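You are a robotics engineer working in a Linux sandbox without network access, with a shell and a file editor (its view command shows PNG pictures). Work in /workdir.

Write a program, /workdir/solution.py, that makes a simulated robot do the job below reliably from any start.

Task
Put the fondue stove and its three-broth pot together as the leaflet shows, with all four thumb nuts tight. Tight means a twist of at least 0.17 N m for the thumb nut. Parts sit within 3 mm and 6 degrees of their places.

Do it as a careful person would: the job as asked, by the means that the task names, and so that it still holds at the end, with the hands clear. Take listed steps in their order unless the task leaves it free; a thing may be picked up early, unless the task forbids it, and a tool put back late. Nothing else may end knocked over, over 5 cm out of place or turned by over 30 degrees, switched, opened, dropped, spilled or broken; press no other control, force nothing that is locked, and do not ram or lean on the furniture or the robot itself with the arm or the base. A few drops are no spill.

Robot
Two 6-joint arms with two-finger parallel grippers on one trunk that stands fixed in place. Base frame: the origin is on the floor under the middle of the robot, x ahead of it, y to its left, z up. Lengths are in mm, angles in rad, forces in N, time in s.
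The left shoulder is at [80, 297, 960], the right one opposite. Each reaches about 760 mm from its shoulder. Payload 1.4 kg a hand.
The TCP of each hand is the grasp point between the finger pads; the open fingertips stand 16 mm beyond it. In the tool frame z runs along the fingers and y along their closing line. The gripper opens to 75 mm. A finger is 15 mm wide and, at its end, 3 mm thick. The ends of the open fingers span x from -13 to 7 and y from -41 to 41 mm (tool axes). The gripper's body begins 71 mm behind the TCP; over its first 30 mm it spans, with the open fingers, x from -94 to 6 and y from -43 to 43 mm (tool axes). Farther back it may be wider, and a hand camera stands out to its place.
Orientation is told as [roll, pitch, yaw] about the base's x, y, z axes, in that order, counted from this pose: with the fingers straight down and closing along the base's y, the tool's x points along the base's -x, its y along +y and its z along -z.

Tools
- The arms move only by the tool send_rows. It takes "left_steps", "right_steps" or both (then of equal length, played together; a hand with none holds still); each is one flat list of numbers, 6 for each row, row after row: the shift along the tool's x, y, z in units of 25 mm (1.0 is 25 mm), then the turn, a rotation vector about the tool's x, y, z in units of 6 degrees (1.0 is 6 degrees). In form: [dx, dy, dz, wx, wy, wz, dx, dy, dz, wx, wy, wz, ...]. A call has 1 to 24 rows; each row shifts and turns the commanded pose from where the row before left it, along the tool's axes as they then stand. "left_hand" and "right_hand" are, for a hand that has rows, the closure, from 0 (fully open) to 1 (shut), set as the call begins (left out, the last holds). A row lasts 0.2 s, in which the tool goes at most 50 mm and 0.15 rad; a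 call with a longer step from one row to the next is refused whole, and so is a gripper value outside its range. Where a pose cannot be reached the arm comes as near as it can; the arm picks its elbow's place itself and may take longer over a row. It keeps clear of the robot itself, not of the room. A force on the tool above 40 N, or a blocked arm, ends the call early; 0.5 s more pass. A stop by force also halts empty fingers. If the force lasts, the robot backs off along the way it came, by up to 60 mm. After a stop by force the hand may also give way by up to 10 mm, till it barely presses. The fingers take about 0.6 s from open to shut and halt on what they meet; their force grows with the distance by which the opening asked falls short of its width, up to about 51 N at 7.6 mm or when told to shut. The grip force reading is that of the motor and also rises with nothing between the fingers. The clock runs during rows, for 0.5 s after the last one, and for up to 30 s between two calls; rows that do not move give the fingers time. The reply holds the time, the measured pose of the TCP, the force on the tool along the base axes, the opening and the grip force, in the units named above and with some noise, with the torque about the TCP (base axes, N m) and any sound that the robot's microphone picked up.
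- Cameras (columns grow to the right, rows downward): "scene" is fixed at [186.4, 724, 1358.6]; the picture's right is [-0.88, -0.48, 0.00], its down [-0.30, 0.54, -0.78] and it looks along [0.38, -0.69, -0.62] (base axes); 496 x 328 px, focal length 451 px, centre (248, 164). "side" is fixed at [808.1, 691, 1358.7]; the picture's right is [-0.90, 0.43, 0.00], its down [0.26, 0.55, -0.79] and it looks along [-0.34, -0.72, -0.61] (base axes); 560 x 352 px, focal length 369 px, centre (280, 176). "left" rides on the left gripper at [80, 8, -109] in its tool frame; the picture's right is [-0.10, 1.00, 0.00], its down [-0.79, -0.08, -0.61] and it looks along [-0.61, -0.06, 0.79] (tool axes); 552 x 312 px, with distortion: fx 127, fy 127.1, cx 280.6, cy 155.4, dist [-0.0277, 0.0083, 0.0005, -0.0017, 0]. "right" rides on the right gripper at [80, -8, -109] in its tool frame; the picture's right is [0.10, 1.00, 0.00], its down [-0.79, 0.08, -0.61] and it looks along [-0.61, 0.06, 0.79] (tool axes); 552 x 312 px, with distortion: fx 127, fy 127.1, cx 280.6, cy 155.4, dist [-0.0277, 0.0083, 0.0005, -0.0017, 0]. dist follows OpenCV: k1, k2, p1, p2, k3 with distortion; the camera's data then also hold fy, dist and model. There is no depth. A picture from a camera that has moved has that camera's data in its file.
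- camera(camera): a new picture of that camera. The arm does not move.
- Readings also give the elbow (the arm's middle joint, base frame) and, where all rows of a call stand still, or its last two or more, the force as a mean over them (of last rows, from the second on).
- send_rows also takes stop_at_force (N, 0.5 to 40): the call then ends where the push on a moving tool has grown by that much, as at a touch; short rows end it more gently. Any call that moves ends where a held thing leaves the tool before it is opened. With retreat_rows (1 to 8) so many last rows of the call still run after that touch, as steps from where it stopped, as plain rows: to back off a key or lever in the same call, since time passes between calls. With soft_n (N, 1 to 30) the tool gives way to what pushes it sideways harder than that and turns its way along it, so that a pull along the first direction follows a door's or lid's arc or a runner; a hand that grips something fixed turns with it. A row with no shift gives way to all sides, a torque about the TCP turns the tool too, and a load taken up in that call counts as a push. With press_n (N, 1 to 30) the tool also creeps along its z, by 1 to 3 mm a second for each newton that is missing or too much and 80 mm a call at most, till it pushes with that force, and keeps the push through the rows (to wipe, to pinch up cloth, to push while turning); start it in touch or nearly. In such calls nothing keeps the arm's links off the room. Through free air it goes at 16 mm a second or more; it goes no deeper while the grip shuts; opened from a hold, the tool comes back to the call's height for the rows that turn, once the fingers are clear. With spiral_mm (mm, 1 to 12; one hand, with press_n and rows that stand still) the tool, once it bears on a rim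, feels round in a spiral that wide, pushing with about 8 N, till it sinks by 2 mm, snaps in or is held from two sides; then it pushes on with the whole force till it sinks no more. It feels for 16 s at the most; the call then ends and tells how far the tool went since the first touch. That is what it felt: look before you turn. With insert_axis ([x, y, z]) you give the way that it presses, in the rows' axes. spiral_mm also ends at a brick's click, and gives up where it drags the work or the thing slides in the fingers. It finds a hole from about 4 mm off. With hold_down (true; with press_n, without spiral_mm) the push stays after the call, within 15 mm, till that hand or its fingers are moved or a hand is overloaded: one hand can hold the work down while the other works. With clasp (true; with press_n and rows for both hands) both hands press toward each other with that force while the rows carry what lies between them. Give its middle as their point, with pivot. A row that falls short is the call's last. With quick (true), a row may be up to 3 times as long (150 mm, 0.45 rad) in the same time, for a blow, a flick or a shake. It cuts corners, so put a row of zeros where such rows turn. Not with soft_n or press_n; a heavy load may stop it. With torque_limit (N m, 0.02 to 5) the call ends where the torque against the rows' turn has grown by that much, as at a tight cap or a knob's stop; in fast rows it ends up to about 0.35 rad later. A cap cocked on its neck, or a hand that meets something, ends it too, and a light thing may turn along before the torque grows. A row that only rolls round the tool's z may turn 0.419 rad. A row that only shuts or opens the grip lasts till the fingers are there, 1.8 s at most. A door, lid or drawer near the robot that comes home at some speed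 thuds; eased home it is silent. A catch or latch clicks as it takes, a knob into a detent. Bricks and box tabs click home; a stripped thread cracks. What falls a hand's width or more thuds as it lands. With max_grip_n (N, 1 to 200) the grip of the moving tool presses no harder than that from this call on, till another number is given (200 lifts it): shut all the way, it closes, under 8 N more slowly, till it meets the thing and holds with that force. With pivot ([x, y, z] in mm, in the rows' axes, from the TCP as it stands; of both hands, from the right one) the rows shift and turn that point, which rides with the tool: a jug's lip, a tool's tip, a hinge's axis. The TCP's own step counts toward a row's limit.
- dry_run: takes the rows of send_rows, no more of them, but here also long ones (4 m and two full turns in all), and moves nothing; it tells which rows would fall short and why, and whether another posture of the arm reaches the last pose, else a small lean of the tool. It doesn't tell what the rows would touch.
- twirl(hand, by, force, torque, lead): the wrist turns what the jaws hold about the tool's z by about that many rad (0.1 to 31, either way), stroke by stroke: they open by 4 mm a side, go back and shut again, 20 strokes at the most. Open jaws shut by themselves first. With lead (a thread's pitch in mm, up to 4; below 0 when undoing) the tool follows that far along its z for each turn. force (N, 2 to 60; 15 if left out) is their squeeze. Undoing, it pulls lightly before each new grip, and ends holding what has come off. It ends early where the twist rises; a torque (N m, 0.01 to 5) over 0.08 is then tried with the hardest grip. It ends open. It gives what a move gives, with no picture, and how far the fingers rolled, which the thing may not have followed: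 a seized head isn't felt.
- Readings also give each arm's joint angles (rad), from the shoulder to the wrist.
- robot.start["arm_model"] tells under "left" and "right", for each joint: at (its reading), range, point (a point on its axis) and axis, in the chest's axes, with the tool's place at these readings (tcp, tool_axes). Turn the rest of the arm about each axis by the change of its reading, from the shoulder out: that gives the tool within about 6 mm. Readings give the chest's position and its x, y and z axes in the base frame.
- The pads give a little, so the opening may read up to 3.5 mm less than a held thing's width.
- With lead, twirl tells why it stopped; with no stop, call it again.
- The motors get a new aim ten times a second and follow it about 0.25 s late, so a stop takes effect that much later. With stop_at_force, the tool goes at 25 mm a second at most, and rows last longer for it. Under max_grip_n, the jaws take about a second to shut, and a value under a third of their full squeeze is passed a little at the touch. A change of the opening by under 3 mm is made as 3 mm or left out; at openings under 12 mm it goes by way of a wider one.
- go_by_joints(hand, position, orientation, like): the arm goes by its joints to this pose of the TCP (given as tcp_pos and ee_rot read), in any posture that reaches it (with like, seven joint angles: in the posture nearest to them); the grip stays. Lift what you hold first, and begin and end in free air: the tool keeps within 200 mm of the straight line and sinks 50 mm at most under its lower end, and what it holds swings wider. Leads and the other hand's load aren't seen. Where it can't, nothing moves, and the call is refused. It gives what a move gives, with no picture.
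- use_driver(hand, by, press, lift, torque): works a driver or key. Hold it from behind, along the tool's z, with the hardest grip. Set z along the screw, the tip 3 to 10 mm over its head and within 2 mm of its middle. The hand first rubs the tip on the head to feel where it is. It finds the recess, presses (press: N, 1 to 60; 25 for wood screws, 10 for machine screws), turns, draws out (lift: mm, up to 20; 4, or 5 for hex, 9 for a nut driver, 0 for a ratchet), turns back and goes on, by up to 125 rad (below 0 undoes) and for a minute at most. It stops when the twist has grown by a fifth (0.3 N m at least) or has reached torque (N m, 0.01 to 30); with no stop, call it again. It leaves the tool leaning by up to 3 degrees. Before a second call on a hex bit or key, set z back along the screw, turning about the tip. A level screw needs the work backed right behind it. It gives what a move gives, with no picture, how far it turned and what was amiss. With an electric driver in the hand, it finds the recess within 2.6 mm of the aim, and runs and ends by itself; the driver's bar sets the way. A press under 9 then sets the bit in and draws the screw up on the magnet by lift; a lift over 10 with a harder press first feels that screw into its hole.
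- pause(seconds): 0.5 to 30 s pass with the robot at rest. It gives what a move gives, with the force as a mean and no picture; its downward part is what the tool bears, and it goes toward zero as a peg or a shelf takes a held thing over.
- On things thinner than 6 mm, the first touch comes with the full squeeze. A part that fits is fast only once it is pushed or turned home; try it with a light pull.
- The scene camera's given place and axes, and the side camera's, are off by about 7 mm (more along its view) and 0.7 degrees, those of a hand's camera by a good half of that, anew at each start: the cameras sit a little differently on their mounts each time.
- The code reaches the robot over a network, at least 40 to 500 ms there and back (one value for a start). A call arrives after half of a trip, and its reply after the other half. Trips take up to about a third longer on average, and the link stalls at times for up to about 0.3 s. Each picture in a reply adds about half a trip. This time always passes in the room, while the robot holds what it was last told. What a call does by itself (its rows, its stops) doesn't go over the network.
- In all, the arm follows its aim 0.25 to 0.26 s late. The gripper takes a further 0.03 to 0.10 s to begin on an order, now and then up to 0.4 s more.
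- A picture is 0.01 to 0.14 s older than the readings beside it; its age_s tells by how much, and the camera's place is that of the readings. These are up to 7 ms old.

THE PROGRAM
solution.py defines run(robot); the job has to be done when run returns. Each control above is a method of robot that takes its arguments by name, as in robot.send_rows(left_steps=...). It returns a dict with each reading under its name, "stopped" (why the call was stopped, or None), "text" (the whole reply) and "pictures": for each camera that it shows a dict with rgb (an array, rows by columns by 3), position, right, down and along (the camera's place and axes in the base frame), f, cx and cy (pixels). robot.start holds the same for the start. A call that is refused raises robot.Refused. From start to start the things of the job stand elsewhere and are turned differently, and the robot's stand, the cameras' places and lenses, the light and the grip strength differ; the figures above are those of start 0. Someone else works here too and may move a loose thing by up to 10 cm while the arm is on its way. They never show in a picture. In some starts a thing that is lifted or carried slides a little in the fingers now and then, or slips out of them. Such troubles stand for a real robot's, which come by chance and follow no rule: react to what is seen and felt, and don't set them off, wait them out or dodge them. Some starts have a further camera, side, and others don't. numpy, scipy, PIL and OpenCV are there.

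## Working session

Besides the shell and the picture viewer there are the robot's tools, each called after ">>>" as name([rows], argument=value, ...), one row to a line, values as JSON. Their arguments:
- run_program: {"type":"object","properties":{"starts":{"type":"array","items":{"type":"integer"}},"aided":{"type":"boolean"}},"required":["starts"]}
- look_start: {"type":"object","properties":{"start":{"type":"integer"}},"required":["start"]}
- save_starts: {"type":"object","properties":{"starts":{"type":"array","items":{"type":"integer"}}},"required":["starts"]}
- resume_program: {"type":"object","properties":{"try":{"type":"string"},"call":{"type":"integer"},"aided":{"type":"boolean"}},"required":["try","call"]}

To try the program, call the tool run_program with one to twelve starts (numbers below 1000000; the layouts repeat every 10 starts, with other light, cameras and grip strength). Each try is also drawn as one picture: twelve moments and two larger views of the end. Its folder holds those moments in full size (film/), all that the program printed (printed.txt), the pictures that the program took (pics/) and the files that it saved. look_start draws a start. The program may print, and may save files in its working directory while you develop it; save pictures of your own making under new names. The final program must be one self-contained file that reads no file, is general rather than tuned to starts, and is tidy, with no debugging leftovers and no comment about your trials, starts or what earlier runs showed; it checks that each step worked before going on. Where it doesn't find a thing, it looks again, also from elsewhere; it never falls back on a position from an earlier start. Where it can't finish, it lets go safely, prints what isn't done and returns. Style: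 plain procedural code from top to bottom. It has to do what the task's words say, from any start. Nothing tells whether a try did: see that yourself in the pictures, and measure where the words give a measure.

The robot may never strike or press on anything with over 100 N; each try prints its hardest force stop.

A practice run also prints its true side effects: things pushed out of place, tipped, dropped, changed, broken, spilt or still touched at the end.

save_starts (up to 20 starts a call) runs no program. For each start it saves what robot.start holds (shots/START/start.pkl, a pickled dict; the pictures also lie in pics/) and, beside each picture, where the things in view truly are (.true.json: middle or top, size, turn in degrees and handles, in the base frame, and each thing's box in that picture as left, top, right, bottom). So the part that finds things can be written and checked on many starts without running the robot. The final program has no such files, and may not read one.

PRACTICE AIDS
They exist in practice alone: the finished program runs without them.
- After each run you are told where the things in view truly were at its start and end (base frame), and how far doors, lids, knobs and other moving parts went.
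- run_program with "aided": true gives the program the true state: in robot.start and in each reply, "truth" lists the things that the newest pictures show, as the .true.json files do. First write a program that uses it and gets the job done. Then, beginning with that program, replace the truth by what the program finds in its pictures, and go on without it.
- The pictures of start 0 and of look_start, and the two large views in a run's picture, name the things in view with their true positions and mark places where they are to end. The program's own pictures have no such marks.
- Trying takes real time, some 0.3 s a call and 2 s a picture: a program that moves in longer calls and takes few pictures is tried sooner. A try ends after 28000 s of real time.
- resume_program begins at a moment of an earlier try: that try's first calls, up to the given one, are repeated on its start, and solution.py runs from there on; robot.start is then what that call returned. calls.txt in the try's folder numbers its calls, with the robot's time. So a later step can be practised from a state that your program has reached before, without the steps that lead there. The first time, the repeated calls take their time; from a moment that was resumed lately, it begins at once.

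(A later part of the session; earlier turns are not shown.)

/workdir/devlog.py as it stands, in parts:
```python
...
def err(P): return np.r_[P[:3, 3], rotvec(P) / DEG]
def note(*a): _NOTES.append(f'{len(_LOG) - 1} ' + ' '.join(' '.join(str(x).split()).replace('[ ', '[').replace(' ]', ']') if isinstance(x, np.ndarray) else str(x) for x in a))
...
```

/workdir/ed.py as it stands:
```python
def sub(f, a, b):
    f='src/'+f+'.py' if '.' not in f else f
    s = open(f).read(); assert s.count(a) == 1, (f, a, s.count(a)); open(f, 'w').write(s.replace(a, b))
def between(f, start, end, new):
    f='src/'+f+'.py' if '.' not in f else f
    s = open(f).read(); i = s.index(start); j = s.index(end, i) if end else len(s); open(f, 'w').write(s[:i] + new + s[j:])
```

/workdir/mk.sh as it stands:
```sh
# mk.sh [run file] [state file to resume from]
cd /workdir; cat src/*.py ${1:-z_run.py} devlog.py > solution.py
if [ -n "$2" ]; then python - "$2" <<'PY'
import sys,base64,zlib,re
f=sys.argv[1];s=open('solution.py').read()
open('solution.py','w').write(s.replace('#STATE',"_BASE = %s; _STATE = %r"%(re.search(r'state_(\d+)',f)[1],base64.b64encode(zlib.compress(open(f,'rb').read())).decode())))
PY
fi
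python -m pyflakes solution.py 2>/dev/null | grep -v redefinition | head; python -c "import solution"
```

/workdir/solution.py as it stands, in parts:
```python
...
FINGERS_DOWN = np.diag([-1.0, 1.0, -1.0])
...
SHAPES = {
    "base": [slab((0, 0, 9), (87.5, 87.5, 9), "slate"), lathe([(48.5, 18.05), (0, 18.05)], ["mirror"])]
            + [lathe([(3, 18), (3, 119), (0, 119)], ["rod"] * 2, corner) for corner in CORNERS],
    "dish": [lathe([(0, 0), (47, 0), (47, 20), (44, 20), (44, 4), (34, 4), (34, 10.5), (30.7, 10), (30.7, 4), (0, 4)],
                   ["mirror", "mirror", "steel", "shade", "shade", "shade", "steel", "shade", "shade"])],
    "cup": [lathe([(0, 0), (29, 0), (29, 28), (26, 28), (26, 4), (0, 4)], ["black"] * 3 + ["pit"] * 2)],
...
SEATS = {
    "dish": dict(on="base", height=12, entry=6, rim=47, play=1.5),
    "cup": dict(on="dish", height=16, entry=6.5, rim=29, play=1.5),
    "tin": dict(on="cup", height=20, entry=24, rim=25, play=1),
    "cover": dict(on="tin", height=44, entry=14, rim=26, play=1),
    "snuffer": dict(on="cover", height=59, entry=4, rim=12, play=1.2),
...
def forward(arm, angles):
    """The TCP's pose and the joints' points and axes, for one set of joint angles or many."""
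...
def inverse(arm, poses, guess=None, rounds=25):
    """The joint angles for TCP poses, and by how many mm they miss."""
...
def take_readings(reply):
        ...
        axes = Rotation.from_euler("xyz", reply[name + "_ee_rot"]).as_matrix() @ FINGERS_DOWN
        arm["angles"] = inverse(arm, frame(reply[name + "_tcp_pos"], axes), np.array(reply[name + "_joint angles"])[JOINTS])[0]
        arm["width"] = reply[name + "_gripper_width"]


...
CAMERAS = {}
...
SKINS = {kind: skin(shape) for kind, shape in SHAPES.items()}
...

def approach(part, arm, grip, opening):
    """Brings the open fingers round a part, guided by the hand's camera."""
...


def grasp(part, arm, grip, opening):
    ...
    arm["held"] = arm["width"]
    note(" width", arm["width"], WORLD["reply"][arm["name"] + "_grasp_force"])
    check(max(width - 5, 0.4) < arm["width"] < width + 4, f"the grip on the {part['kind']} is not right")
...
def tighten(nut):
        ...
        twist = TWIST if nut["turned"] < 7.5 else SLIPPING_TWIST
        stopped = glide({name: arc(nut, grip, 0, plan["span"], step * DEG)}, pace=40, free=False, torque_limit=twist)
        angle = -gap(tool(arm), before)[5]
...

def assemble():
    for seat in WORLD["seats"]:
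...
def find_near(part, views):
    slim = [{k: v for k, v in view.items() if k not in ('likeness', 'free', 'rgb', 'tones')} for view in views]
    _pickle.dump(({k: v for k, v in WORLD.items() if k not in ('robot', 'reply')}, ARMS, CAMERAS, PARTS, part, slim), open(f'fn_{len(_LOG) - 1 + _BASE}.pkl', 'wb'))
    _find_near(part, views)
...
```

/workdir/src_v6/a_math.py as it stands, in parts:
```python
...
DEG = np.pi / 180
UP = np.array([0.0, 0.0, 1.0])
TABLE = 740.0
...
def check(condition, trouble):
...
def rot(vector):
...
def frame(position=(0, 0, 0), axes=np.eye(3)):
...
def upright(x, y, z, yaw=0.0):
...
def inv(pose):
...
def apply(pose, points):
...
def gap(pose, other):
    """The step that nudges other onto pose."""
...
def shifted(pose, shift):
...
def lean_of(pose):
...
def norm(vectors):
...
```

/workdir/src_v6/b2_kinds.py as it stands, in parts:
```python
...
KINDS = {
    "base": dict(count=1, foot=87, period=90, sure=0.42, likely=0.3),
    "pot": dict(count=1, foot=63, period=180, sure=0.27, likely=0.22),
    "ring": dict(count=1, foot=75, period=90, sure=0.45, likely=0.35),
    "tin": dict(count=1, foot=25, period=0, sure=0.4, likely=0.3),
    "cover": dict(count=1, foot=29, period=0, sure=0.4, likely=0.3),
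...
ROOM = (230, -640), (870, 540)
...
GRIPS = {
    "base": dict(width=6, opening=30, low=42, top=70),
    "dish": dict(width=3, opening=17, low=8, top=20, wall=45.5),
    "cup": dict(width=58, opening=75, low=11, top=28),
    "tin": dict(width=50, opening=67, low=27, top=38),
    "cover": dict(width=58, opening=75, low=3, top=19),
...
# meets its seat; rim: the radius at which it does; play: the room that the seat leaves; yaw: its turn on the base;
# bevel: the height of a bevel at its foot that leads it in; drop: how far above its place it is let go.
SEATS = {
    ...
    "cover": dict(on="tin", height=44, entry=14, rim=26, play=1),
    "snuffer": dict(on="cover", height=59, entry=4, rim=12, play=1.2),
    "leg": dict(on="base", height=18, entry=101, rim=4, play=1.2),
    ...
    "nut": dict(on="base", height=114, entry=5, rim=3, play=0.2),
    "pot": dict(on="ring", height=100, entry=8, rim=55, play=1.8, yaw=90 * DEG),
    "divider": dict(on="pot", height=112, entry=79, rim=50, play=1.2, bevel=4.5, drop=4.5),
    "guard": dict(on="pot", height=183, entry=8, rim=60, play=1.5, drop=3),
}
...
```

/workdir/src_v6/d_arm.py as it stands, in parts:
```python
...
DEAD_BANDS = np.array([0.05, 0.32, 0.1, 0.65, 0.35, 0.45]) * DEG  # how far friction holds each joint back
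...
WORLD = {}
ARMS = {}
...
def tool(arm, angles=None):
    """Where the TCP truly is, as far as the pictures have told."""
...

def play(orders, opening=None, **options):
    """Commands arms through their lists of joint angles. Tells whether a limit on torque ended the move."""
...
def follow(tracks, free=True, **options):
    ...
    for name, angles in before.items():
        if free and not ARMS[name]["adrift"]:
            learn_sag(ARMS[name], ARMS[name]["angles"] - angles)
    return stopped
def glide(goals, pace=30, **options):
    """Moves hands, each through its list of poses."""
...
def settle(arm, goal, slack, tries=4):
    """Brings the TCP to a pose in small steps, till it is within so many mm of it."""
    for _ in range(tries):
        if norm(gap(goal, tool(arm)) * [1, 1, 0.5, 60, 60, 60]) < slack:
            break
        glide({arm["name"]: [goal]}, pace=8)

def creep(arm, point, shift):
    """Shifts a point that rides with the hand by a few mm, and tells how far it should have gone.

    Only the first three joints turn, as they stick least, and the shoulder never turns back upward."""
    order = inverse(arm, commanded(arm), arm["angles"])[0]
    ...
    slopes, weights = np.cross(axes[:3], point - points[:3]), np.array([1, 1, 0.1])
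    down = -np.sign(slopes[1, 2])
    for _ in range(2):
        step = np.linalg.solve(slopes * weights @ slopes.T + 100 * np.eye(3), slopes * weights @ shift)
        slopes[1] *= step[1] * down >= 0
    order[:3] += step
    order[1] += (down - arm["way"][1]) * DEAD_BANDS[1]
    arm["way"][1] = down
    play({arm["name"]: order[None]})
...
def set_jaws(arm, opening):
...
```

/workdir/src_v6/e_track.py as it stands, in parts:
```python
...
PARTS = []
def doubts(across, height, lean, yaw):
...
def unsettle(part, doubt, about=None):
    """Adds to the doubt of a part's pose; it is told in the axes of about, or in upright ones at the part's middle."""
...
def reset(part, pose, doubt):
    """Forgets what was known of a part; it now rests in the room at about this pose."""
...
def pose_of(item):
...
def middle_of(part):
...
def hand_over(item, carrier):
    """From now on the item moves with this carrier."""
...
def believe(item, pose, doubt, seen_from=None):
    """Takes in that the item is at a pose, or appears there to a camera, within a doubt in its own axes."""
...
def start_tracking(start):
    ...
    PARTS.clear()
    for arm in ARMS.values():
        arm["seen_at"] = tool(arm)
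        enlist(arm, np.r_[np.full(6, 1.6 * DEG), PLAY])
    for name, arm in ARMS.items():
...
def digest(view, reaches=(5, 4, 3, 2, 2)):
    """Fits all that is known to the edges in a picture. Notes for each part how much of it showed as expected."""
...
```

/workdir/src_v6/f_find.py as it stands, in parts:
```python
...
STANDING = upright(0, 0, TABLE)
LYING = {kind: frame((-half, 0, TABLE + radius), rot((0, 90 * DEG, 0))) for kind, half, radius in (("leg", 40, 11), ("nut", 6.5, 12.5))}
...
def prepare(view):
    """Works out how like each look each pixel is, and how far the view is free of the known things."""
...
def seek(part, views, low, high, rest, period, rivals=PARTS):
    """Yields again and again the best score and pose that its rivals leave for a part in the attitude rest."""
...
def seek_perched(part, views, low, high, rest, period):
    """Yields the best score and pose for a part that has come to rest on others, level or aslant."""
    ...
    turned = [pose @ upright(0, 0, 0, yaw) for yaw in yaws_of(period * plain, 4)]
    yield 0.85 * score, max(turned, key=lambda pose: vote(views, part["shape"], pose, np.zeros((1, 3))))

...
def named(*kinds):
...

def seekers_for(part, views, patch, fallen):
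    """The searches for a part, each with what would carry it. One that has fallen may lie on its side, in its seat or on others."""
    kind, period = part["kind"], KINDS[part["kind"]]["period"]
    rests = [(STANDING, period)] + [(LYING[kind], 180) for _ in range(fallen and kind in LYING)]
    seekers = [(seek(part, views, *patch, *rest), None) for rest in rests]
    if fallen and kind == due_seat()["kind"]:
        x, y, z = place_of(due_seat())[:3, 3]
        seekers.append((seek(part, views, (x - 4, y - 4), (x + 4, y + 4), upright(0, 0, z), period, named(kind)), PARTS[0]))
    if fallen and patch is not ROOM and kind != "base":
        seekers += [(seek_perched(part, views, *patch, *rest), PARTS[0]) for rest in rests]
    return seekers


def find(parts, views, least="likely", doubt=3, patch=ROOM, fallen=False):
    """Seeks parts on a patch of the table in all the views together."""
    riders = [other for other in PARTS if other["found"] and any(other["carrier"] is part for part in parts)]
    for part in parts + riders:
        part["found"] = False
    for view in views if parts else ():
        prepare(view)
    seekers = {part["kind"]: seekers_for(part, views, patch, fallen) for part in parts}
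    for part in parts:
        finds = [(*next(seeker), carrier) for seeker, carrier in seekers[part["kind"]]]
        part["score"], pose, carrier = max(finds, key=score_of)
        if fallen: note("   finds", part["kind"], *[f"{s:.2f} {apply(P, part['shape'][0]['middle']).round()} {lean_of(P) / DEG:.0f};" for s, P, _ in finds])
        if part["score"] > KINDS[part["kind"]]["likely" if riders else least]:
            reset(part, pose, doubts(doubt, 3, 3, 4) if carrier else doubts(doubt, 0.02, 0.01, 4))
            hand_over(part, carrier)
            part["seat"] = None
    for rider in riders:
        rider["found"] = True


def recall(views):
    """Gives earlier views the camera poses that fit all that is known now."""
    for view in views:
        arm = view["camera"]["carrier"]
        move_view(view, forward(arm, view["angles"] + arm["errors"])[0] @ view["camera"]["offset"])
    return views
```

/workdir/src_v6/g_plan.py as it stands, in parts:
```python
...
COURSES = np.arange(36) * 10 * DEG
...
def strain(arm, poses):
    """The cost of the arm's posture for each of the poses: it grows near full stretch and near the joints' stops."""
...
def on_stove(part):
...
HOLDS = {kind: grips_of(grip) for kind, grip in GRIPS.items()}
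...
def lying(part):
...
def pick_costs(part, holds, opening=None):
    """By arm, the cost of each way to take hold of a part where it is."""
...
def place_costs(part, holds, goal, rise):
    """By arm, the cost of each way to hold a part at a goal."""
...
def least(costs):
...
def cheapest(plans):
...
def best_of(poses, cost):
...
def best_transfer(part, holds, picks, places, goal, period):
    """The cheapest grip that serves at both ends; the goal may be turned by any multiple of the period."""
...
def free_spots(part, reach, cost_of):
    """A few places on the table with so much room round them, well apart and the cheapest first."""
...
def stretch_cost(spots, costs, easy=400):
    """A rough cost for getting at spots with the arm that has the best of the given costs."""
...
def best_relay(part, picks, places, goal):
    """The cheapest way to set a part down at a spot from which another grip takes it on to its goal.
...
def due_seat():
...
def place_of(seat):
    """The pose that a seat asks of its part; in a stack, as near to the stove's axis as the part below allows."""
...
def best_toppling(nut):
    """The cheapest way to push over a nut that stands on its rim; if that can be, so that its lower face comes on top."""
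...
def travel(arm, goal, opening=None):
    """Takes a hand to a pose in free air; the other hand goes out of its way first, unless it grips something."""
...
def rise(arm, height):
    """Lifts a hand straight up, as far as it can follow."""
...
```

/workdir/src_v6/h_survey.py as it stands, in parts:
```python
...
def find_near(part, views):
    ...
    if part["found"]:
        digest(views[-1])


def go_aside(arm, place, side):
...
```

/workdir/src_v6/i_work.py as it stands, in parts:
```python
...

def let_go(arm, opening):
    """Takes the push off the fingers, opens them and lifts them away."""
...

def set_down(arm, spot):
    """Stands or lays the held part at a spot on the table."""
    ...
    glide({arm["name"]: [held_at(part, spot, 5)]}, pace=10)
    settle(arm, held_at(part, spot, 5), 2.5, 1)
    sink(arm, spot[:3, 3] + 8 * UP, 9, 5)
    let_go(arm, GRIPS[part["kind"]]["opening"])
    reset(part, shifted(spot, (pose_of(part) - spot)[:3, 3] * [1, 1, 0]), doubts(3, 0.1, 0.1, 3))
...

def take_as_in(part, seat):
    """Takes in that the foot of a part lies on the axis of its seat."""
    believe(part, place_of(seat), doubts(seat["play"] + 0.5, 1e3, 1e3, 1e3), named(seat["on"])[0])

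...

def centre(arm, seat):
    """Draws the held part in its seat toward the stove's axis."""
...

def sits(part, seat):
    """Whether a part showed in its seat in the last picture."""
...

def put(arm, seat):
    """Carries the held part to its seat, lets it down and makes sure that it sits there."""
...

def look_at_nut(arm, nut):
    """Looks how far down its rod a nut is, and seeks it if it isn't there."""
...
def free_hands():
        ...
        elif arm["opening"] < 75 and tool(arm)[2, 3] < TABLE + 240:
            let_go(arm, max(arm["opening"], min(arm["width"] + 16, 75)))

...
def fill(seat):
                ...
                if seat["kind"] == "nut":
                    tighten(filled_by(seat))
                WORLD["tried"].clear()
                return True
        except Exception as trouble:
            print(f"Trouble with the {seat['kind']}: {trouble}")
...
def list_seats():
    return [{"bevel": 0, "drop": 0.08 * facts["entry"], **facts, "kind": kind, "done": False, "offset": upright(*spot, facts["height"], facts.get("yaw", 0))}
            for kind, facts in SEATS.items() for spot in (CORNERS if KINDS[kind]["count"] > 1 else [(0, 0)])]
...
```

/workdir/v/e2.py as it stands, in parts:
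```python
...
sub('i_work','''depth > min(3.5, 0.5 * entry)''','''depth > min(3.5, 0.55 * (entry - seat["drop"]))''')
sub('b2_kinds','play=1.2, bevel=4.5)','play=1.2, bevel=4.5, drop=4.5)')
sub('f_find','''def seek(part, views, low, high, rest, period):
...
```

```bash
cd /workdir
cat > v/e1.py <<'E'
exec(open('ed.py').read())
# --- table contact
sub('d_arm','''        if free and not ARMS[name]["adrift"]:
''','''        if free and not ARMS[name]["adrift"] and not touching(ARMS[name]):
''')
sub('d_arm','''def play(orders, opening=None''','''def touching(arm):
    """Whether the hand presses down on something with more force than the joints' friction feigns."""
    return WORLD["reply"][arm["name"] + "_ft_force"][2] > 7


def play(orders, opening=None''')
sub('d_arm','''    """Brings the TCP to a pose in small steps, till it is within so many mm of it."""
    for _ in range(tries):
        if norm(gap(goal, tool(arm)) * [1, 1, 0.5, 60, 60, 60]) < slack:
''','''    """Brings the TCP to a pose in small steps, till it is within so many mm of it; it stays above what it touches."""
    for _ in range(tries):
        if touching(arm):
            goal = shifted(goal, UP * (1.5 + max(0, gap(tool(arm), goal)[2])))
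        elif norm(gap(goal, tool(arm)) * [1, 1, 0.5, 60, 60, 60]) < slack:
''')
sub('d_arm','''def creep(arm, point, shift):''','''def creep(arm, point, shift, upward=False):''')
sub('d_arm','''and the shoulder never turns back upward."""''','''and the shoulder turns only downward or only upward."""''')
sub('d_arm','''    down = -np.sign(slopes[1, 2])
''','''    way = np.sign(slopes[1, 2]) * (1 if upward else -1)
''')
sub('d_arm','step[1] * down >= 0','step[1] * way >= 0')
sub('d_arm','''(down - arm["way"][1]) * DEAD_BANDS[1]
    arm["way"][1] = down''','''(way - arm["way"][1]) * DEAD_BANDS[1]
    arm["way"][1] = way''')
# --- finding
sub('f_find','''    yield 0.85 * score, max(turned''','''    yield score, max(turned''')
between('f_find','def seekers_for','def recall','''def seekers_for(part, views, patch, fallen):
    """The searches for a part, each with how far it is trusted and what would carry the part.

    One that has fallen may lie on its side, in its seat or on others."""
    kind, period = part["kind"], KINDS[part["kind"]]["period"]
    seekers = [(seek(part, views, *patch, STANDING, period), 1, None)]
    if fallen and kind in LYING:
        seekers.append((seek(part, views, *patch, LYING[kind], 180), 0.85, None))
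    if fallen and kind == due_seat()["kind"]:
        x, y, z = place_of(due_seat())[:3, 3]
        seekers.append((seek(part, views, (x - 4, y - 4), (x + 4, y + 4), upright(0, 0, z), period, named(kind)), 1, PARTS[0]))
    if fallen and patch is not ROOM and kind != "base":
        seekers.append((seek_perched(part, views, *patch, STANDING, period), 0.85, PARTS[0]))
    if fallen and patch is not ROOM and kind == "leg":
        seekers.append((seek_perched(part, views, *patch, LYING[kind], 180), 0.72, PARTS[0]))
    return seekers


def find(parts, views, least="likely", doubt=3, patch=ROOM, fallen=False):
    """Seeks parts on a patch of the table in all the views together.

    The best find of a close look, if it isn't sure, is kept as a hunch for when the part shows nowhere else."""
    riders = [other for other in PARTS if other["found"] and any(other["carrier"] is part for part in parts)]
    for part in parts + riders:
        part["found"] = False
    for view in views if parts else ():
        prepare(view)
    seekers = {part["kind"]: seekers_for(part, views, patch, fallen) for part in parts}
    for part in parts:
        finds = [(trust * score, pose, carrier) for seeker, trust, carrier in seekers[part["kind"]] for score, pose in [next(seeker)]]
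        score, pose, carrier = max(finds + (part.pop("hunch", []) if least == "likely" else []), key=score_of)
        part["score"] = score
        if fallen: note("   finds", part["kind"], *[f"{s:.2f} {apply(P, part['shape'][0]['middle']).round()} {lean_of(P) / DEG:.0f};" for s, P, _ in finds])
        if score > KINDS[part["kind"]]["likely" if riders else least]:
            reset(part, pose, doubts(doubt, 3, 3, 4) if carrier else doubts(doubt, 0.02, 0.01, 4))
            hand_over(part, carrier)
            part.update(seat=None, hunch=[])
        elif patch is not ROOM:
            part["hunch"] = [(1.3 * score, pose, carrier)]
    for rider in riders:
        rider["found"] = True


''')
sub('h_survey','''        digest(views[-1])
''','''        digest(views[-1])
        part["found"] = not (part["carrier"] and absent(part))
''')
# --- letting go, centring
between('i_work','def let_go','def set_down','''def ease(arm):
    """Takes the push off the fingers."""
    glide({arm["name"]: [shifted(tool(arm), UP * 0.3)]}, free=False)


def let_go(arm, opening):
    """Opens the fingers and lifts them away."""
    if arm["load"]:
        hand_over(arm["load"], None)
    arm["load"] = None
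    set_jaws(arm, opening)
    arm["sag_variance"] += (0.3 * DEG) ** 2
    rise(arm, 42)


''')
sub('i_work','''    settle(arm, held_at(part, spot, 5), 2.5, 1)
    sink(arm, spot[:3, 3] + 8 * UP, 9, 5)
''','''    settle(arm, held_at(part, spot, 5), 2.5, 2)
    sink(arm, spot[:3, 3] + 8 * UP, 9, 2 if part["kind"] == "nut" else 5)
    ease(arm)
''')
sub('i_work','''    for arm in ARMS.values():
        let_go(arm, GRIPS["base"]["opening"])''','''    for arm in ARMS.values():
        ease(arm)
        let_go(arm, GRIPS["base"]["opening"])''')
sub('i_work','''            let_go(arm, max(arm["opening"]''','''            ease(arm)
            let_go(arm, max(arm["opening"]''')
between('i_work','def centre','def sits','''def centre(arm, seat, held):
    """Draws a part that the fingers hold in its seat onto the stove's axis; held is its pose in the tool's frame."""
    goal, foot = apply(pose_of(PARTS[0]), seat["offset"][:3, 3]), (tool(arm) @ held)[:3, 3]
    goal[2] = np.clip(goal[2] + seat["drop"], foot[2] - 1.5, foot[2] + 0.3)
    inward = (goal - foot)[:2] @ (foot - arm["points"][0])[:2] < 0
    track = [foot - goal]
    for _ in range(6):
        if norm((goal - foot)[:2]) < 0.5 or foot[2] - goal[2] > 0.4 * seat["entry"]:
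            break
        creep(arm, foot, np.clip(0.8 * (goal - foot), -2, 2), inward)
        foot = (tool(arm) @ held)[:3, 3]
        track.append(foot - goal)
    note("  centred", seat["kind"], inward, *track)


def insert(arm, seat):
    """Gets the held part into its seat; where it catches, it is lifted and tried close by. Tells whether it is down."""
    part = arm["load"]
    for aim in AIMS:
        if feed_in(arm, seat, aim) and lower(arm, seat):
            return gap(pose_of(part), place_of(seat))[2] < seat["drop"] + 5
        glide({arm["name"]: [shifted(tool(arm), UP * (10 + sunk(part)))]}, pace=5, free=False)
        look_at_stove(arm, 3)
    check(False, f"the {part['kind']} doesn't go into its seat")


''')
between('i_work','def put(','def look_at_nut','''def confirm(arm, part, seat, down):
    """Makes sure, if need be from three sides, that a part which was let go sits in its seat."""
    for side in (0, 1, -1):
        unsettle(part, doubts(1, 1.5, 1.5, 2))
        if side:
            go_aside(arm, middle_of(part), side)
        view = look_at_stove(arm, 1.5 + abs(side))
        regain(part, view, doubts(4, 4 if down else 10, 4, 4))
        note(" left", state(part), gap(pose_of(part), place_of(seat)) / [1, 1, 1, DEG, DEG, DEG], state(PARTS[0]), err(pose_of(PARTS[0]))[[0, 1, 5]])
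        if sits(part, seat):
            believe(part, place_of(seat), doubts(seat["play"], 0.3, 0.2, 1e3), named(seat["on"])[0])
            part["seat"] = seat
            return
    part["seat"] = None
    if absent(part):
        look_for(part, arm, view)
    check(False, f"the {part['kind']} doesn't sit in its place")


def put(arm, seat):
    """Carries the held part to its seat, lets it down and makes sure that it sits there."""
    part, base = arm["load"], PARTS[0]
    travel(arm, held_at(part, place_of(seat), seat["entry"] + 18))
    look_at_stove(arm, 3)
    note(" over", state(part), state(base), err(inv(place_of(seat)) @ pose_of(part)))
    check_hold(part)
    down = insert(arm, seat)
    if down and KINDS[part["kind"]]["count"] == 1:
        unsettle(part, doubts(seat.get("blur", 0.8), 0, 0, 0))
        take_as_in(part, seat, 0.8 * seat["play"])
        ease(arm)
        centre(arm, seat, part["offset"])
    else:
        ease(arm)
    let_go(arm, GRIPS[part["kind"]]["opening"])
    hand_over(part, base)
    part["turned"] = 0
    if down:
        unsettle(part, doubts(3, 9, 3, 0))
        believe(part, place_of(seat), doubts(1, 0.1, 0.1, 1e3), base)
    confirm(arm, part, seat, down)


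def gauge(parts):
    """Looks at parts on the stove from four sides. Tells how far the farthest lies off its axis."""
    for part in parts:
        unsettle(part, doubts(2, 0, 0, 0))
    for arm in sorted(ARMS.values(), key=lambda arm: norm(tool(arm)[:3, 3] - middle_of(parts[0]))):
        for side in (1, -1):
            go_aside(arm, middle_of(parts[0]), side)
            look_at_stove(arm, 1)
            note("  gauge", *[f"{state(part)} {part['offset'][:2, 3]}" for part in parts])
    return max(norm(part["offset"][:2, 3]) for part in parts)


def true_up(seat):
    """The play in the seats of a stack adds up: shifts the stack by one of its parts till it is near the stove's axis."""
    parts = named(*seat["stack"])
    part, kind = parts[0], seat["stack"][0]
    while gauge(parts) > seat["limit"] and seat["shifts"] < 3:
        seat["shifts"] += 1
        name, cost = min(pick_costs(part, HOLDS[kind]).items(), key=lambda pair: pair[1].min())
        if not np.isfinite(cost.min()):
            break
        arm, grip, offset = ARMS[name], best_of(HOLDS[kind], cost), part["offset"]
        note("true up", kind, name, f"{cost.min():.1f}")
        grasp(part, arm, grip, GRIPS[kind]["opening"])
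        held = inv(tool(arm)) @ pose_of(PARTS[0]) @ offset
        held[1, 3] -= (held @ grip)[1, 3]
        centre(arm, next(other for other in WORLD["seats"] if other["kind"] == kind), held)
        shift = (inv(pose_of(PARTS[0])) @ tool(arm) @ held - offset)[:3, 3] * [1, 1, 0]
        part["offset"] = offset
        for other in parts:
            other["offset"] = shifted(other["offset"], shift)
        let_go(arm, GRIPS[kind]["opening"])
        confirm(arm, filled_by(seat), seat, True)


''')
sub('i_work','''def take_as_in(part, seat):''','''def take_as_in(part, seat, doubt):''')
sub('i_work','''doubts(seat["play"] + 0.5, 1e3, 1e3, 1e3)''','''doubts(doubt, 1e3, 1e3, 1e3)''')
sub('i_work','''        take_as_in(part, seat)
    look_at_stove(arm, 2.5)''','''        take_as_in(part, seat, seat["play"] + 0.5)
    look_at_stove(arm, 2.5)''')
sub('i_work','''        take_as_in(part, seat)
        glide(''','''        take_as_in(part, seat, seat["play"] + 0.5)
        glide(''')
sub('i_work','''                    tighten(filled_by(seat))
''','''                    tighten(filled_by(seat))
                if "stack" in seat:
                    true_up(seat)
''')
sub('i_work','''"kind": kind, "done": False,''','''"kind": kind, "done": False, "shifts": 0,''')
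sub('b2_kinds','''rim=12, play=1.2),''','''rim=12, play=1.2, blur=2,
                    stack=("cover", "tin", "snuffer"), limit=2.1),''')
sub('b2_kinds','''yaw=90 * DEG),''','''yaw=90 * DEG, stack=("pot",), limit=1.3),''')
sub('b2_kinds','''play=1.5, drop=3),''','''play=1.5, drop=3, blur=2, stack=("guard",), limit=2.3),''')
sub('b2_kinds','''drop: how far above its place it is let go.''','''drop: how far above its place it is let go;
# blur: how poorly it shows in the fingers; stack: the parts that then have to lie within limit of the stove's axis.''')
E
python v/e1.py; bash mk.sh
```

```text
(no output)
```

```bash
cd /workdir; export OMP_NUM_THREADS=1 OPENBLAS_NUM_THREADS=1; cat > x5.py <<'E'

def flip_nut():
    holds = HOLDS["nut"]
    nuts = [nut for nut in named("nut") if nut["found"] and not lying(nut) and not nut["seat"]]
    picks, nut = min(((pick_costs(nut, holds), nut) for nut in nuts), key=lambda pair: min(c[:, 10].min() for c in pair[0].values()))
    plans = []
    for spot in free_spots(nut, 35, lambda spots: stretch_cost(spots, picks, 380))[:5]:
        for yaw in COURSES[::3]:
            goal = upright(*spot, yaw) @ frame((0, 0, TABLE + 13.5), rot((0, 78 * DEG, 0))) @ frame((0, 0, -6.5))
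            places = {name: cost + 20 * np.abs((goal @ holds)[..., 2, 1]) for name, cost in place_costs(nut, holds, goal, 45).items()}
            plans.append(best_transfer(nut, holds, picks, places, goal, 0))
    plan = cheapest(plans); check(np.isfinite(plan["cost"]), "no laying")
    note("LAY", middle_of(nut).round(), plan["goal"][:3, 3], plan["arm"]["name"], f"{plan['cost']:.1f}")
    pick(plan); set_down(plan["arm"], plan["goal"])
    note("LAID", truth_near("nut", middle_of(nut)), lying(nut))
    if lying(nut):
        shove(best_toppling(nut))
        note("TOPPLED", truth_near("nut", middle_of(nut)))


_advance = advance
def advance(seat):
    global RING_PREMIUM
    x, y = WORLD["first_place"][:2]
    if seat["kind"] == "nut" and not WORLD.get("flipped") and (x < 530 and y > -75 or 575 < x < 625 and not -75 < y < -25 or x > 625 and y > -50):
        WORLD["flipped"] = True
        return flip_nut()
    if seat["kind"] == "nut" and WORLD.get("ringed", 0) < 2 and x > 625 and not any(on_stove(p) or lying(p) or middle_of(p)[2] > 800 for p in at_hand(seat)):
        WORLD["ringed"] = WORLD.get("ringed", 0) + 1
        goal = place_of(seat); places = {name: cost + strain(ARMS[name], goal @ HOLDS["nut"]) for name, cost in place_costs(at_hand(seat)[0], HOLDS["nut"], goal, 23).items()}
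        costs, part = min(((pick_costs(p, HOLDS["nut"]), p) for p in at_hand(seat)), key=lambda pair: least(pair[0]))
        RING_PREMIUM = -50; plan = best_relay(part, costs, places, goal); RING_PREMIUM = 2
        note("RING", plan["goal"][:3, 3], plan["arm"]["name"], f"{plan['cost'] + 50:.1f}")
        pick(plan); set_down(plan["arm"], plan["goal"])
        return
    _advance(seat)
E
cat z_run.py x5.py > v/x.py; bash mk.sh v/x.py; cat t54.py; timeout 550 python t54.py 022_start78 400 2>&1 | tail -40 | cut -c1-220
```

```text
# dry test: the new program against an old log, with calls served loosely
import sys
exec(open('dev.py').read())
run=os.path.basename(glob.glob(f'runs/{sys.argv[1]}*')[0]);L=loadlog(run)
src=open('solution.py').read().replace("_pickle.dump","(lambda *a:0)").replace("open('notes.txt', 'w')","open('v/notes.txt','w')").replace("open(f'state_{len(_LOG) - 1 + _BASE}.pkl', 'wb')","0").replace("open('log.pkl', 'wb')","0").replace("open('seen.pkl', 'wb')","0")
G={};exec(compile(src,'solution.py','exec'),G)
class Loose:
    Refused=KeyError
    def __init__(s): s.start=L[0][2];s.n=0
    def __getattr__(s,name):
        def f(**k):
            if s.n>=int(sys.argv[2]): raise SystemExit
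            if name=='camera':
                s.n=next(m for m in range(s.n+1,len(L)) if L[m][0]=='camera' and L[m][1]==k);return L[s.n][2]
            if L[s.n+1][0]!='camera': s.n+=1
            return next(L[m][2] for m in range(s.n,-1,-1) if L[m][0]!='camera')
        return f
G['run'](Loose())
Trouble with the dish: the left hand falls short
Trouble with the dish: the left hand falls short
Trouble with the dish: the left hand falls short
Trouble with the dish: the left hand falls short
Trouble with the dish: the left hand falls short
Trouble with the dish: the left hand falls short
Trouble with the dish: the left hand falls short
Trouble with the dish: the left hand falls short
Trouble with the dish: the left hand falls short
Trouble with the dish: the left hand falls short
Trouble with the dish: the left hand falls short
Trouble with the dish: the left hand falls short
Trouble with the dish: the left hand falls short
Trouble with the dish: the left hand falls short
Trouble in withdrawing: the left hand falls short
Trouble in withdrawing: the left hand falls short
Trouble in withdrawing: the left hand falls short
Not done: dish, cup, tin, cover, snuffer, leg, leg, leg, leg, ring, nut, nut, nut, nut, pot, divider, guard
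DEV calls 118 pics 20 real 92 cpu 92
```

```bash
cd /workdir; export OMP_NUM_THREADS=1 OPENBLAS_NUM_THREADS=1; cat > t69.py <<'E'
# t69.py state.pkl [file]: smoke test on an ideal, blind robot
import sys,pickle,copy,numpy as np,traceback
from scipy.spatial.transform import Rotation
src=open(sys.argv[2] if len(sys.argv)>2 else 'solution.py').read().replace("_pickle.dump","(lambda *a:0)").replace("open(f'state_{len(_LOG) - 1 + _BASE}.pkl', 'wb')","0").replace("open(f'fn_{len(_LOG) - 1 + _BASE}.pkl', 'wb')","0")
G={};exec(compile(src,'solution.py','exec'),G);globals().update({k:v for k,v in G.items() if not k.startswith('__')})
w,a,c,p=pickle.load(open(sys.argv[1],'rb'));WORLD.update(w);ARMS.update(a);CAMERAS.update(c);PARTS[:]=p
for q in PARTS: q['shape']=SHAPES[q['kind']]
for s in WORLD['seats']: s.update(SEATS[s['kind']],shifts=0)
G['DEAD_BANDS'][:]=0
for arm in ARMS.values(): arm['sag'][:]=0;arm['adrift']=True
rng=np.random.default_rng(0)
class Fake:
    Refused=KeyError
    def __init__(s): s.P={n:forward(A,A['angles'])[0] for n,A in ARMS.items()};s.w={n:75 for n in ARMS};s.k=0
    def reply(s,stopped=None):
        r=dict(stopped=stopped,text='')
        for n,A in ARMS.items():
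            q=inverse(A,s.P[n],A['angles'])[0]
            r.update({n+'_tcp_pos':s.P[n][:3,3],n+'_ee_rot':Rotation.from_matrix(s.P[n][:3,:3]@FINGERS_DOWN.T).as_euler('xyz'),n+'_joint angles':np.insert(q,2,0),n+'_gripper_width':s.w[n],n+'_ft_force':[0,0,0],n+'_moment':[0,0,0],n+'_grasp_force':0})
        return r
    def go_by_joints(s,hand,position,orientation,like): s.P[hand]=frame(position,Rotation.from_euler('xyz',orientation).as_matrix()@FINGERS_DOWN);return s.reply()
    def send_rows(s,**k):
        for n,A in ARMS.items():
            if 'torque_limit' in k and any(q.get('turned',0)>6 and norm(middle_of(q)-tool(A)[:3,3])<20 for q in named('nut')): return s.reply('torque')
            for r in np.reshape(k.get(n+'_steps',[]),(-1,6)): s.P[n]=s.P[n]@frame(r[:3]*25,rot(r[3:]*6*DEG))
            if n+'_hand' in k:
                o=75*(1-k[n+'_hand']);P=tool(A)[:3,3]
                near=min(PARTS,key=lambda q:norm(apply(pose_of(q),SKINS[q['kind']])-P).min()+(20 if 'wall' not in GRIPS[q['kind']] and q['kind']!='base' and norm(middle_of(q)[:2]-P[:2])>22 and not lying(q) else 0)-25*(q is WORLD.get('target')))
                s.w[n]=max(o,GRIPS[near['kind']]['width']) if o in(0,) or abs(o-20)<.1 and near['kind']=='nut' else o
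        return s.reply()
_ap=G['approach']
def ap(part,*a): WORLD['target']=part;_ap(part,*a);WORLD['target']=part
G['approach']=ap
def look(name,*a):
    for q in PARTS: q.update(support=.9,shown=50)
    return {}
_g=G['gauge']
def g(parts):
    r=_g(parts);s=due_seat()
    if not s['shifts']:
        for q in parts: q['offset']=shifted(q['offset'],np.array([2.5,1,0]))
        return 3
    return r
G.update(look=look,regain=lambda *a,**k:None,gauge=g,note=lambda *a:print(*a) if not str(a[0]).startswith(' ') or 'centred' in a[0] else None,truth_near=lambda *a:None,look_for=lambda part,*a:reset(part,shifted(STANDING,middle_of(part)*[1,1,0]),doubts(1,0,0,1)))
if '_LOG' in G: G['_LOG'].append(('start',{},{}))
WORLD['robot']=Fake();take_readings(WORLD['robot'].reply())
G['assemble']();G['withdraw']();print([s['kind'] for s in WORLD['seats'] if not s['done']])
E
ls runs/022_start72 | grep state | sort -t_ -k2 -n | head -7; timeout 570 python t69.py runs/022_start72/$(ls runs/022_start72 | grep state | sort -t_ -k2 -n | sed -n 4p) 2>&1 | cut -c1-250
```

```text
state_17.pkl
state_76.pkl
state_106.pkl
state_143.pkl
state_197.pkl
state_225.pkl
state_257.pkl
park cover [417.8  13.3 740. ] left cost 6.4 tilt 15 
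fit cover [620.5   3.4 784. ] left cost 4.4 tilt 45 
  centred cover True [ 1.3 -1.   0.3] [ 0.3 -0.2  0. ]
fit snuffer [620.    3.7 799. ] left cost 4.5 tilt 50 
  centred snuffer True [ 0.9 -0.7 -0.3] [ 0.2 -0.1 -0.1]
true up cover left 3.9
  centred cover True [ 3.8  0.1 -0.3] [ 1.8  0.  -0.1] [ 0.4  0.  -0. ]
fit leg [684.   73.4 758. ] left cost 2.3 tilt 60 
fit leg [687.4 -60.  758. ] right cost 3.2 tilt 65 
fit leg [548.3  69.6 758. ] left cost 0.8 tilt 45 
fit leg [550.8 -63.7 758. ] left cost 0.9 tilt 55 
fit ring [614.9   5.7 838. ] left cost 2.2 tilt 50 
  centred ring False [-0.   0.   0.3]
LAY [541. 188. 747.] [440.9 178.8 752.1] left 1.4
LAID None True
TOPPLED None
RING [613.2  72.3 848. ] left 4.7
fit nut [680.2  74.4 854. ] left cost 2.6 tilt 60 
tighten left span 40 tilt 65 cost 15.1
RING [613.3  72.3 848. ] left 5.1
fit nut [683.3 -59.6 854. ] right cost 3.0 tilt 70 
tighten right span 40 tilt 65 cost 16.3
fit nut [546.3  71.3 854. ] left cost 1.3 tilt 40 
tighten left span 100 tilt 40 cost 5.7
fit nut [549.5 -62.7 854. ] left cost 2.5 tilt 45 
tighten right span 100 tilt 40 cost 6.0
fit pot [615.    5.8 840. ] right cost 8.7 tilt 55 
  centred pot True [ 0.   0.  -0.3]
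true up pot left 2.1
  centred pot True [ 2.5  1.1 -0.3] [ 0.5  0.2 -0.1] [ 0.1  0.  -0. ]
fit divider [615.7   6.3 852. ] right cost 2.0 tilt 70 
  centred divider False [-0.1 -0.1  0.3]
fit guard [614.6   5.2 923. ] right cost 3.3 tilt 55 
  centred guard False [-0.1 -0.1 -0.3]
true up guard left 1.5
  centred guard True [ 2.4  1.  -0.3] [ 0.5  0.2 -0.1] [ 0.1  0.  -0. ]
[]
```

```bash
cd /workdir; cp -r src src_v7
```

```text
(no output)
```

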